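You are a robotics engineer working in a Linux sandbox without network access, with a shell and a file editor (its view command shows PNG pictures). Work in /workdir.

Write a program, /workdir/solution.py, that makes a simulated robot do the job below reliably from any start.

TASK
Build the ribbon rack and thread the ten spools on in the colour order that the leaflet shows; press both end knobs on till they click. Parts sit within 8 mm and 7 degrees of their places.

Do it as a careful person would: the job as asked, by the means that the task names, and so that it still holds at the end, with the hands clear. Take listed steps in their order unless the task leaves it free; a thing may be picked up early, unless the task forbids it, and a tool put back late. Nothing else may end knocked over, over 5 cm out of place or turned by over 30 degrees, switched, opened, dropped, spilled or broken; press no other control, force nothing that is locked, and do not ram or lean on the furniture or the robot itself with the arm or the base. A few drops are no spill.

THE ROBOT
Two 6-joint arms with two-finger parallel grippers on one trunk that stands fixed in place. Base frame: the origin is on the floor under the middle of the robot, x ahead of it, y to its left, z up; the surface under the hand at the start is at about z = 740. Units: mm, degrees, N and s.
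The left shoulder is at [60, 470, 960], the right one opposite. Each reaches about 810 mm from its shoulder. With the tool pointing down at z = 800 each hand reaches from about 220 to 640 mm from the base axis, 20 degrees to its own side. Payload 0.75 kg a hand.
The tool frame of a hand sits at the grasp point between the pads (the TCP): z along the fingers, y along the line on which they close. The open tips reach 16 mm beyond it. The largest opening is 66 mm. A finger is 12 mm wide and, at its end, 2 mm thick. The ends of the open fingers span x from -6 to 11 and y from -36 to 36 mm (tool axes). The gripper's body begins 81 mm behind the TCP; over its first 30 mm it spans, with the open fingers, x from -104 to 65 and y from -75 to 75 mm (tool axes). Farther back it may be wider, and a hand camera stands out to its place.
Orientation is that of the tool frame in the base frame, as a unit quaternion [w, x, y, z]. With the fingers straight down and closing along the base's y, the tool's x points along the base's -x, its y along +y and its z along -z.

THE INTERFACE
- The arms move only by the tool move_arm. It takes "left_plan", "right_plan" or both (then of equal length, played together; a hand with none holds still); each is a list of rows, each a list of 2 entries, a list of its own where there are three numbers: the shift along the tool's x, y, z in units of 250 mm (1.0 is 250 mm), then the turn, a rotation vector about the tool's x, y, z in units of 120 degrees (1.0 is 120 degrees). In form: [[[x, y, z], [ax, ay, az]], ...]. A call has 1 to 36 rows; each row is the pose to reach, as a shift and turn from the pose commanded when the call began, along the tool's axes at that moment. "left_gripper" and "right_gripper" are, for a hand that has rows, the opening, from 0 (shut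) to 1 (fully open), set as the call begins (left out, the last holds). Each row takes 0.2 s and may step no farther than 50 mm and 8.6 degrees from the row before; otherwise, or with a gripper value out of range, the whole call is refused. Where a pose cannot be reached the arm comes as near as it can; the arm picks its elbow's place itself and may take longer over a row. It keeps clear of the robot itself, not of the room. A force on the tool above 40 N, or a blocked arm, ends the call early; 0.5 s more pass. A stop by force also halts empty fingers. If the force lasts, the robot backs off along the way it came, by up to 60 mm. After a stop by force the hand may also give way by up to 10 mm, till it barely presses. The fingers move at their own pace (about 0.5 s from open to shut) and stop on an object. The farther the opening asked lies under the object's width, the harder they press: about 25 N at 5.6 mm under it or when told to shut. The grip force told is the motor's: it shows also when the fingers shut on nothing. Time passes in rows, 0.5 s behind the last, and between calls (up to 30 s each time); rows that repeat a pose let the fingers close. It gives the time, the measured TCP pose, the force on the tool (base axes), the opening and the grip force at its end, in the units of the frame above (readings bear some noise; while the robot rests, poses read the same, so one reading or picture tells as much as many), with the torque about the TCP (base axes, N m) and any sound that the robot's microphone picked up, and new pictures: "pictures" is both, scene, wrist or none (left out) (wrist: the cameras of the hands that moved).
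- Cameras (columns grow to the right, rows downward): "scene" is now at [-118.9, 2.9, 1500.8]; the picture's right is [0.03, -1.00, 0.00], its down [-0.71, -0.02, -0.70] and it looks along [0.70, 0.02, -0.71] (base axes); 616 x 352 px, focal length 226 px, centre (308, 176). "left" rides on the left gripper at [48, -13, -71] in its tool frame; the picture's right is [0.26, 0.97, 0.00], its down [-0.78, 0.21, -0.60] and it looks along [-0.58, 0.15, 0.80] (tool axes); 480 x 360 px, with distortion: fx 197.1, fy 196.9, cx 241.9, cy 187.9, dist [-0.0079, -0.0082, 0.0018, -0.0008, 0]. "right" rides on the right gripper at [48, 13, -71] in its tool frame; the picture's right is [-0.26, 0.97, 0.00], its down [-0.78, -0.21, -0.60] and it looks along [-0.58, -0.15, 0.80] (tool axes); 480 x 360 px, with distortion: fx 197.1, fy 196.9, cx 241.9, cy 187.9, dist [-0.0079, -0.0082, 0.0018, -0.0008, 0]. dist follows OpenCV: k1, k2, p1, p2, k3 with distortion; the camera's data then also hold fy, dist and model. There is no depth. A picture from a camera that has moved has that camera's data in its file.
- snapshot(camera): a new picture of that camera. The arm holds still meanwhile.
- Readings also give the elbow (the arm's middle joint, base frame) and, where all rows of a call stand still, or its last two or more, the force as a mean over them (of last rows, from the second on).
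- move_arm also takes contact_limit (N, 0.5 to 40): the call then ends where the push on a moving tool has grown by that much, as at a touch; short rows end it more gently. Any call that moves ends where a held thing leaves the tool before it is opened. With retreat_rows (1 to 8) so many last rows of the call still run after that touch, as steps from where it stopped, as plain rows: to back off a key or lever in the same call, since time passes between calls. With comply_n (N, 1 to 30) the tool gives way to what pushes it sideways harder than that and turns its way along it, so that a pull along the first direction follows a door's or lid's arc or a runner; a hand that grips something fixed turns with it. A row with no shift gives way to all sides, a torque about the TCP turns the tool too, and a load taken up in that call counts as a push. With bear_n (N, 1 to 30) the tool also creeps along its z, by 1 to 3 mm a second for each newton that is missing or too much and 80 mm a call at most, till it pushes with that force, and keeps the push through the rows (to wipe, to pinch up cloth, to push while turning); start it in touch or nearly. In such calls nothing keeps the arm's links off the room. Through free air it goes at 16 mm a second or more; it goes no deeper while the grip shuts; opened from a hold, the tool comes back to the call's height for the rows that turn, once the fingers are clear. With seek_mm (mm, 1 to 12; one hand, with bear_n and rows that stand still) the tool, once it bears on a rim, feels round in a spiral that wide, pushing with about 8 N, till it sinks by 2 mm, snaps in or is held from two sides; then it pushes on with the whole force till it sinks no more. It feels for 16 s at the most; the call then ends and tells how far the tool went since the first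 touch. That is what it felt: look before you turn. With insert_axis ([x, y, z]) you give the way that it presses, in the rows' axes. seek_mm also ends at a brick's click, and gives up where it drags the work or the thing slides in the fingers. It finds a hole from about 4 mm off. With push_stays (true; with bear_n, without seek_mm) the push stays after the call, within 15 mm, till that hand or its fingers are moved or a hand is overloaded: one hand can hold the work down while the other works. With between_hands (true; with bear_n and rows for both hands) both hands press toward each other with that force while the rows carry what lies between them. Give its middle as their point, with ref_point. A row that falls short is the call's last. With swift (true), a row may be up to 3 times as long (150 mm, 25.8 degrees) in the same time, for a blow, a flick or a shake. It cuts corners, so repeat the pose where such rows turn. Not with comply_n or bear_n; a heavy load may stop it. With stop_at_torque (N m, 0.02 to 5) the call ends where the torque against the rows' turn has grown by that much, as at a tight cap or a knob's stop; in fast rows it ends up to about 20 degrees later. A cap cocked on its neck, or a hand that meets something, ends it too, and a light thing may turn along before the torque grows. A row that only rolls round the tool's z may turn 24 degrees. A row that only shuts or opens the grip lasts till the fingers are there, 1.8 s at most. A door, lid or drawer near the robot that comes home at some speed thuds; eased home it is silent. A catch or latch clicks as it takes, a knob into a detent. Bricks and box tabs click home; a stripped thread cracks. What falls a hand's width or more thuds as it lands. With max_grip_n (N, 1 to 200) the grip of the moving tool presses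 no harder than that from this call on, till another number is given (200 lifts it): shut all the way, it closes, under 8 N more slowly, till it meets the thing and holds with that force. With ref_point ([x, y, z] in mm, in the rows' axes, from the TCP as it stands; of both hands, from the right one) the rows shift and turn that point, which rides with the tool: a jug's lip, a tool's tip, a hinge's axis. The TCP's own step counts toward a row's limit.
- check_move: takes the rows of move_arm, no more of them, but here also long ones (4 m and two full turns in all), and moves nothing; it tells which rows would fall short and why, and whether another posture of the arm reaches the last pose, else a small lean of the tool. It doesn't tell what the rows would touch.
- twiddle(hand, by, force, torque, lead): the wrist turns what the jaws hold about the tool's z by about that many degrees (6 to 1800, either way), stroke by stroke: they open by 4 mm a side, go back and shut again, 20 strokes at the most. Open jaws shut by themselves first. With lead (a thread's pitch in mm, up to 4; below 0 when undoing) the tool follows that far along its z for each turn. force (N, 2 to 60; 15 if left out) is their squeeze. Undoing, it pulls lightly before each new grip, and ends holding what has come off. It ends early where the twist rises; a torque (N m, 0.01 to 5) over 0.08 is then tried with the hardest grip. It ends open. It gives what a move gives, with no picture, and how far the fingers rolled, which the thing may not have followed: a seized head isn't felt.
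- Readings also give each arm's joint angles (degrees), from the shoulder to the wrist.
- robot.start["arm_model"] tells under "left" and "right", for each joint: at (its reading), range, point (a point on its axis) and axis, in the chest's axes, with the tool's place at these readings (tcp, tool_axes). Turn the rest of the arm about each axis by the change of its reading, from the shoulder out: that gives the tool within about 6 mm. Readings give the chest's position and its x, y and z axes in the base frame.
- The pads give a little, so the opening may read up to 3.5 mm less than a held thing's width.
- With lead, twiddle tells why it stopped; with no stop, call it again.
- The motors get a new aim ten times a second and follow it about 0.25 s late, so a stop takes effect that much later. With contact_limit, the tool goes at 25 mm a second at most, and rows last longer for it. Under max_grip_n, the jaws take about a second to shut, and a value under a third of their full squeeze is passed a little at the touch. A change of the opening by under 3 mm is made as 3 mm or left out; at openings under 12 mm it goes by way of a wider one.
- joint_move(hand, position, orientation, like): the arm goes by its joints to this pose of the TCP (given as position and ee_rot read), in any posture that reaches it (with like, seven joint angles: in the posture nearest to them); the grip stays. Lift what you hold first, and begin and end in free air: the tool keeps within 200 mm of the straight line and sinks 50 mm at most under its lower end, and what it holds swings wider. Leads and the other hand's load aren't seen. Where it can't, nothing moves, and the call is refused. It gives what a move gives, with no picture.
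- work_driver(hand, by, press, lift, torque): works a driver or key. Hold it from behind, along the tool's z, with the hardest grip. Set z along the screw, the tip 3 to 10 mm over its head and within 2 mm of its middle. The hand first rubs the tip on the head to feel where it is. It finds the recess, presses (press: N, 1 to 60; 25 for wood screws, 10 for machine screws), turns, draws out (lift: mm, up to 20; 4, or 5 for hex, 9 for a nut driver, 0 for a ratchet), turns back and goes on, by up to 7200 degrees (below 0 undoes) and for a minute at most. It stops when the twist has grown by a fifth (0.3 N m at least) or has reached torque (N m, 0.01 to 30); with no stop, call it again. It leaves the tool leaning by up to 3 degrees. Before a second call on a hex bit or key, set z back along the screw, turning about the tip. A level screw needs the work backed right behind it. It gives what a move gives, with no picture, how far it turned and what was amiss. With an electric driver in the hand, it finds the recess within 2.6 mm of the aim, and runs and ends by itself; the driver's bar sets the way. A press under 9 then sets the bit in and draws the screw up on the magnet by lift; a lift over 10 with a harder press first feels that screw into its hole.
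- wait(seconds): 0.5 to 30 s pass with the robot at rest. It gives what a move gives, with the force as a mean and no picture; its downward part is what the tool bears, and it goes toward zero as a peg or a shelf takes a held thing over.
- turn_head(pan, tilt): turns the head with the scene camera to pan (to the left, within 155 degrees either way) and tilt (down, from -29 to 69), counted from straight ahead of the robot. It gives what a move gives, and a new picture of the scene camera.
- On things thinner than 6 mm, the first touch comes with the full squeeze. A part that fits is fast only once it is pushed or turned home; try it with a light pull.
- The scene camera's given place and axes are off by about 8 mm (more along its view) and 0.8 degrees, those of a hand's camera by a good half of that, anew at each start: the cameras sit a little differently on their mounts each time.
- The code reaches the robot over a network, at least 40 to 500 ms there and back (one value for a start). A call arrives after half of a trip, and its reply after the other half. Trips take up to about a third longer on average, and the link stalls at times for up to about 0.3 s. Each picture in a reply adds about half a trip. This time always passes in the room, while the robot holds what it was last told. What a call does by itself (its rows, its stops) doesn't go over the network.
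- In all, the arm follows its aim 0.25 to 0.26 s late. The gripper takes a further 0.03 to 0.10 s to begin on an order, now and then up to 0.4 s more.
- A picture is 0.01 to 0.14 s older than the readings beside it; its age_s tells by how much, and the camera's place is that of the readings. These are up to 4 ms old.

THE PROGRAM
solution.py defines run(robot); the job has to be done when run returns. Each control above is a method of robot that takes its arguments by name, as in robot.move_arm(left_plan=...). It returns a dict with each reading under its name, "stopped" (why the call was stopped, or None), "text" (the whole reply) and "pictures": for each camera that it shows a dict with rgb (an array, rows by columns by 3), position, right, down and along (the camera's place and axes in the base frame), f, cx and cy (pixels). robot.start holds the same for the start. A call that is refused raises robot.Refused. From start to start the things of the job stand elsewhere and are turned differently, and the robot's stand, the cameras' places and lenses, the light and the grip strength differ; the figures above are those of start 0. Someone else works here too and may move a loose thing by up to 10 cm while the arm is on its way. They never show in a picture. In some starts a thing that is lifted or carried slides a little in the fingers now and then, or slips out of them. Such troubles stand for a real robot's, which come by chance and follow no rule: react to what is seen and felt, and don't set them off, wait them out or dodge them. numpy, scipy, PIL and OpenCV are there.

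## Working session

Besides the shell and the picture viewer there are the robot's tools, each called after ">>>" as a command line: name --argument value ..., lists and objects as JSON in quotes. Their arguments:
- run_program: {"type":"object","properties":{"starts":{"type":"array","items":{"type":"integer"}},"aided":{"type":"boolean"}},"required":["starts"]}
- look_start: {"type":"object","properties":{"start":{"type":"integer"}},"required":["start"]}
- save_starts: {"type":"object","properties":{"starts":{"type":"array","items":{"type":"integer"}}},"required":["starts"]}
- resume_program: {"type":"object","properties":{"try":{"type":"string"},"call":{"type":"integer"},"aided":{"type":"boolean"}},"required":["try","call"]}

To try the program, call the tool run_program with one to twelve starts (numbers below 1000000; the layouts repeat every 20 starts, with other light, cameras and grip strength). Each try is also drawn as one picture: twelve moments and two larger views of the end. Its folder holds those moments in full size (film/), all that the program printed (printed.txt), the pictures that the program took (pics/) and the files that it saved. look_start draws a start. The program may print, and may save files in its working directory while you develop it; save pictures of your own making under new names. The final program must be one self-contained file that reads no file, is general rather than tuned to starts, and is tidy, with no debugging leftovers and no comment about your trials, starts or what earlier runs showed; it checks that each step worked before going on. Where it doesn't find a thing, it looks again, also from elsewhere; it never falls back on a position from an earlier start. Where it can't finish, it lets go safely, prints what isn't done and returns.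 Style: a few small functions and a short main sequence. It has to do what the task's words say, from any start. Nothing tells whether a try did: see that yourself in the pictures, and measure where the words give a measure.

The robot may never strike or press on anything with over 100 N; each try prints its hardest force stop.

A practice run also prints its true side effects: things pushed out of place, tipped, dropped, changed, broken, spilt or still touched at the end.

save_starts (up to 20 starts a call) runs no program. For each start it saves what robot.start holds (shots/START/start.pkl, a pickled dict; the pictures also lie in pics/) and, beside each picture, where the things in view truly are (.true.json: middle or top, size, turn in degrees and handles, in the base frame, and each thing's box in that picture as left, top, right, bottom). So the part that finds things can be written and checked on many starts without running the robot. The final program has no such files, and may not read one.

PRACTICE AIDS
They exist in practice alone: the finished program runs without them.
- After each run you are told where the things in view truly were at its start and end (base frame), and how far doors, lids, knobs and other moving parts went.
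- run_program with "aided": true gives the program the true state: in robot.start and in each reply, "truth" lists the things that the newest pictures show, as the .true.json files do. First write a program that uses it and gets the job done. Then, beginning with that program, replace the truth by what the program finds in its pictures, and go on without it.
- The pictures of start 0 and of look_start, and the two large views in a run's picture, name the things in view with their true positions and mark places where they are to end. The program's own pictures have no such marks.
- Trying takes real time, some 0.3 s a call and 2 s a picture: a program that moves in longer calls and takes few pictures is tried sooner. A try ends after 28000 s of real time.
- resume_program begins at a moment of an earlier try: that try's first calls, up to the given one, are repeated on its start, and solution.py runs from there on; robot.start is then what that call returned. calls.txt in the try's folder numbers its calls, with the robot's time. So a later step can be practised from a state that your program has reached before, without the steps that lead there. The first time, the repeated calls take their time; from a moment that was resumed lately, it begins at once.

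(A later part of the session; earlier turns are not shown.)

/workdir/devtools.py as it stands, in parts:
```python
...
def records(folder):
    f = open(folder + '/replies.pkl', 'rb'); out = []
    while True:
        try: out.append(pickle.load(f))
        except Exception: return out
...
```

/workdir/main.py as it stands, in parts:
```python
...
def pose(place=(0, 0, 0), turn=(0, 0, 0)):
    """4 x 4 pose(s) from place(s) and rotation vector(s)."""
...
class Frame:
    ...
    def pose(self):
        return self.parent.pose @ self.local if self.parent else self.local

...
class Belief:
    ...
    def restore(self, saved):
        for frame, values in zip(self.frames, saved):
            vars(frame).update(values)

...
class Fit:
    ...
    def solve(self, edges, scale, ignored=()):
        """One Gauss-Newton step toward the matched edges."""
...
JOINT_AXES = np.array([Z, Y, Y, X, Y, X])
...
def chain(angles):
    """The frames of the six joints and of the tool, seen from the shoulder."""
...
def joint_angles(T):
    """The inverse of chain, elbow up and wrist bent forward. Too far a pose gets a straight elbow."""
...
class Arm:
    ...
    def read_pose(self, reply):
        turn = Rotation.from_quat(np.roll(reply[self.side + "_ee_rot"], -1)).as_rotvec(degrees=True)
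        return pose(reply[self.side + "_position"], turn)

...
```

```bash
cd /workdir && cat > t32.py <<'EOF'
from devtools import *
import main as m
from main import *
rows = []
for run in ('026', '024', '030', '029'):
    folder = glob.glob('runs/' + run + '*')[0]; R = records(folder); ck = sorted(glob.glob(folder + '/ck/*.pkl'))[0]
    k0 = [k for k, r in enumerate(R) if k and r[2]['pictures']][0]; bench = restore(ck[5:])
    for arm in bench.arms:
        cmd = arm.command
        for name, kw, r in R[k0 + 1:]:
            q = joint_angles(inv(arm.origin) @ arm.read_pose(r)); fr = chain(q)
            if arm.side + '_plan' not in kw: continue
            row = kw[arm.side + '_plan'][-1]; cmd = joint_angles(chain(cmd)[-1] @ pose(np.array(row[0]) * 250, np.array(row[1]) * 120))
            if r['stopped'] or 'out of reach' in r['text']: cmd = q; continue
            F = np.array(r[arm.side + '_contact_force']); Tq = np.array(r[arm.side + '_wrist_torque'])
            tau = np.array([-(fr[j][:3, :3] @ JOINT_AXES[j]) @ (Tq + np.cross((fr[-1][:3, 3] - fr[j][:3, 3]) / 1000, F)) for j in range(6)])
            rows.append(np.r_[cmd - q, tau, norm(fr[4][:2, 3]) / 400 - 1, q])
D = np.array(rows); print(D.shape)
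for j in range(6):
    A = np.c_[D[:, j], np.ones(len(D)), D[:, 12]]; c = np.linalg.lstsq(A, D[:, 6 + j], rcond=None)[0]
    print(j, c, 'res', np.std(A @ c - D[:, 6 + j]), 'lag std', D[:, j].std(), 'tau range', np.percentile(D[:, 6 + j], [5, 50, 95]))
EOF
python t32.py
```

```text
(207, 19)
0 [ 1.25  0.   -0.07] res 0.7244076556771226 lag std 0.6636063734892338 tau range [-1.74 -0.03  1.69]
1 [ 0.59  0.31 -0.17] res 1.0634344994011793 lag std 0.7478785631055905 tau range [-2.42 -0.39  1.44]
2 [3.69 1.36 0.91] res 1.4474419499629185 lag std 0.5283466641882797 tau range [-4.01 -1.18  3.44]
3 [ 0.6  -0.06  0.26] res 0.2886744337090171 lag std 0.44428917515903876 tau range [-0.75  0.03  0.49]
4 [ 0.92 -0.08 -0.19] res 1.710777261398654 lag std 0.31162926158498205 tau range [-2.83 -0.03  2.99]
5 [ 0.12 -0.03  0.12] res 0.07572983913802107 lag std 0.32235428715373055 tau range [-0.14  0.01  0.12]
```

```bash
cd /workdir && cat > t32.py <<'EOF'
from devtools import *
import main as m
from main import *
rows = []
for run in ('026', '024', '030', '029'):
    folder = glob.glob('runs/' + run + '*')[0]; R = records(folder); ck = sorted(glob.glob(folder + '/ck/*.pkl'))[0]
    k0 = [k for k, r in enumerate(R) if k and r[2]['pictures']][0]; bench = restore(ck[5:])
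    for arm in bench.arms:
        cmd = arm.command
        for name, kw, r in R[k0 + 1:]:
            q = joint_angles(inv(arm.origin) @ arm.read_pose(r)); fr = chain(q)
            if arm.side + '_plan' not in kw: continue
            row = kw[arm.side + '_plan'][-1]; cmd = joint_angles(chain(cmd)[-1] @ pose(np.array(row[0]) * 250, np.array(row[1]) * 120))
            if r['stopped'] or 'out of reach' in r['text']: cmd = q; continue
            F = np.array(r[arm.side + '_contact_force']); Tq = np.array(r[arm.side + '_wrist_torque'])
            ax = np.array([fr[j][:3, :3] @ JOINT_AXES[j] for j in range(6)]); Jv = np.array([np.cross(ax[j], (fr[-1][:3, 3] - fr[j][:3, 3]) / 1000) for j in range(6)])
            rows.append((cmd - q, F, Tq, Jv, ax, norm(fr[4][:2, 3]) / 400 - 1))
for name in ('pinv3', 'first3', 'full', 'damped.03', 'damped.1', 'damped.3'):
    A, b = [], []
    for lag, F, Tq, Jv, ax, load in rows:
        J = np.c_[Jv, ax]
        if name == 'pinv3': M = np.linalg.pinv(Jv)
        elif name == 'first3': M = np.c_[inv(Jv[:3]), np.zeros((3, 3))]
        elif name == 'full': M = inv(J)[:3]
        else: M = solve(J.T @ J + float(name[6:]) ** 2 * np.diag([0, 0, 0, 1e3, 1e3, 1e3]), J.T)[:3]
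        A.append(-np.c_[M * lag, M[:, 1:3], M[:, 1:3] * load]); b.append(F)
    A, b = np.vstack(A), np.concatenate(b); c = np.linalg.lstsq(A, b, rcond=None)[0]
    print(name, c, 'res', np.std(A @ c - b), 'of', b.std())
EOF
python t32.py
```

```text
pinv3 [1.11 2.55 4.68 2.73 4.   0.   2.13 2.15 1.19 1.21] res 2.97049410297147 of 6.172252428382543
first3 [1.37 2.16 2.13 0.   0.   0.   1.85 0.65 0.97 0.1 ] res 3.212771899889733 of 6.172252428382543
full [ 1.29  2.2   1.3  -0.84 -1.93  0.26  2.26  0.61  1.87  0.64] res 2.6063874839633283 of 6.172252428382543
damped.03 [1.07 2.67 3.48 2.95 4.29 1.9  2.11 1.32 1.48 0.81] res 2.7488402000908647 of 6.172252428382543
damped.1 [1.04 2.58 4.52 3.01 4.1  8.83 2.14 2.06 1.22 1.12] res 2.925872211750219 of 6.172252428382543
damped.3 [ 1.04  2.57  4.64  3.15  4.04 64.61  2.14  2.15  1.2   1.14] res 2.960327452541513 of 6.172252428382543
```

```bash
cd /workdir && sed -n 1,60p runs/014_start0/solution.py; grep -v '^   \[' runs/014_start0/log.txt | cut -c1-200 | sed -n 1,45p; python - <<'EOF'
import pickle
s = pickle.load(open('/workdir/shots/0/start.pkl','rb'))
print(s['arm_model']['left']['range'], s['arm_model']['left']['at']); print(s['arm_model']['right']['range'])
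EOF
```

```text
import sys; sys.path.insert(0, '/workdir')
from devtools import *
import main as m
from main import *
def run(robot):
    rec = Recorder(robot); instrument(m, rec)
    bench = Bench(rec); survey(bench); checkpoint(bench, 'survey')
    seats = [Seat(bench.upright, bench.base, SLOT_FLOOR * Z, -Z, BASE_TOP - SLOT_FLOOR, (0, 0, 0))]
    seats += [Seat(rod, bench.upright, (x, UPRIGHT_HALF, HOLE_HEIGHT), -Y, ROD_LENGTH, -ROD_LENGTH * Y) for rod, x in zip(bench.rods, HOLES[::-1])]
    for seat in seats:
        part = seat.part
        def state(tag): log(tag, np.round(seat.error(), 2), 'base', gap(bench.base.local, np.eye(4))[[0,1,5]], 'lag', arm.command - arm.angles, 'F', arm.force)
        goals = [seat.pose(seat.depth + 20), seat.pose()]
        arm = m.pick(bench, part, goals)
        log('grip', gap(part.local, np.eye(4)))
        S = stance(bench, arm, goals)
        bench.travel(arm, arm.angles_for(tool_for(arm, goals[0] @ S)), look=True)
        bench.look(arm); state('before')
        line_up(bench, arm, seat, S, seat.depth + 6, .9, [arm]); state('lined')
        checkpoint(bench, 'lined%d' % seats.index(seat), S=S)
        for short in [seat.depth - 12] + ([110, 55] if part in bench.rods else []) + [0]:
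            bench.slide(arm, tool_for(arm, seat.pose(short) @ S), 3 if short == seat.depth - 12 else 6, look=True); state('moved %d' % short)
            bench.touched()
            bench.look(arm); state('seen')
        arm.press(6 * seat.pose()[:3, :3] @ seat.way, arm.tool.pose[:3, 3]); state('pressed')
        arm.relax(); state('relaxed')
        bench.touched()
        release(bench, arm, seat.parent, spread(1, 1)); state('released')
        log(gap(part.local, seat.local))
        checkpoint(bench, 'done%d' % seats.index(seat))
[5] head camera 0.4s kit:1242/0.77/0.55
[6] right camera 3.2s kit:710/0.63/0.24! teal:52/0.52/0.21!
[7] right camera 0.4s kit:533/0.88/0.79
[8] right camera 0.2s kit:772/0.84/0.75
[10] left camera 0.3s kit:509/0.77/0.68
[11] left camera 0.1s kit:423/0.59/0.72
[12] left camera 0.3s kit:598/0.77/0.56
[13] left camera 0.3s kit:498/0.84/0.70
[14] left camera 0.2s kit:448/0.91/0.83
## checkpoint survey call 14
== pick upright
[15] left camera 0.1s kit:190/0.81/0.60 upright:78/1.00/0.95
[16] left camera 0.1s kit:160/0.90/0.67 upright:76/1.00/0.86
[20] left camera 0.2s kit:0/0.00/-1.00? upright:55/0.93/0.66
grip [ -0.87  -0.97  72.16   0.14 179.78   0.43]
[22] left camera 0.2s kit:148/0.87/0.74 upright:55/0.95/0.66
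before [37.89  1.11  0.89] base [-0.21  0.23  0.1 ] lag [-0.35 -0.96 -0.8  -0.05 -0.36  0.27] F [-11.3   8.7  -2.7]
[30] left camera 0.2s kit:108/0.79/0.84 upright:54/0.91/0.83 purple:16/0.69/0.18!
lined [25.77  0.14  0.17] base [-0.23  0.23  0.1 ] lag [ 0.24 -2.71  0.02 -0.16 -0.24 -0.26] F [ 6.3 -5.5 -5.7]
## checkpoint lined0 call 30
moved 8 [8.14 0.65 0.09] base [-0.23  0.23  0.1 ] lag [-0.44 -0.65 -0.43 -0.18  0.03 -0.12] F [-0.2  0.4  1.5]
[31] left camera 0.2s kit:71/0.73/0.86 upright:52/0.96/0.86
seen [7.96 0.64 0.16] base [-0.36 -0.03  0.09] lag [-0.44 -0.65 -0.43 -0.18  0.03 -0.12] F [-0.2  0.4  1.5]
moved 0 [-0.24  0.62  0.05] base [-0.36 -0.03  0.09] lag [ 0.3  -0.64 -0.41 -0.07  0.02  0.4 ] F [-3.7  1.2  3.1]
[32] left camera 0.2s kit:52/0.67/0.87 upright:46/0.96/0.85
seen [-0.14  0.13  0.18] base [-0.22  0.26 -0.04] lag [ 0.3  -0.64 -0.41 -0.07  0.02  0.4 ] F [-3.7  1.2  3.1]
pressed [-0.1   0.7   0.19] base [-0.22  0.26 -0.04] lag [ 0.01  0.12 -0.1   0.03  0.1   0.06] F [-1.2  0.1  8.9]
relaxed [0.48 1.36 0.07] base [-0.22  0.26 -0.04] lag [-0.03 -1.49 -0.47  0.04 -0.4  -0.02] F [-8.2  5.8 -3.6]
[36] left camera 0.2s kit:395/0.83/0.78 upright:79/1.00/0.71
released [0.2  0.37 0.14] base [-0.06  0.3  -0.01] lag [-0.08 -1.94 -1.36 -0.12  0.43 -0.12] F [ 0.2 -1.  -4.7]
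[   0.35   -0.12    0.2     0.14   -0.17 -179.93]
## checkpoint done0 call 36
== pick rod
[[-175.0, 175.0], [-104.0, 70.0], [0.0, 0.0], [2.0, 178.0], [-175.0, 175.0], [-105.0, 126.0], [-175.0, 175.0]] [50.95, 12.44, 0.0, 85.27, 0.01, 83.51, 50.74]
[[-175.0, 175.0], [-104.0, 70.0], [0.0, 0.0], [2.0, 178.0], [-175.0, 175.0], [-105.0, 126.0], [-175.0, 175.0]]
```

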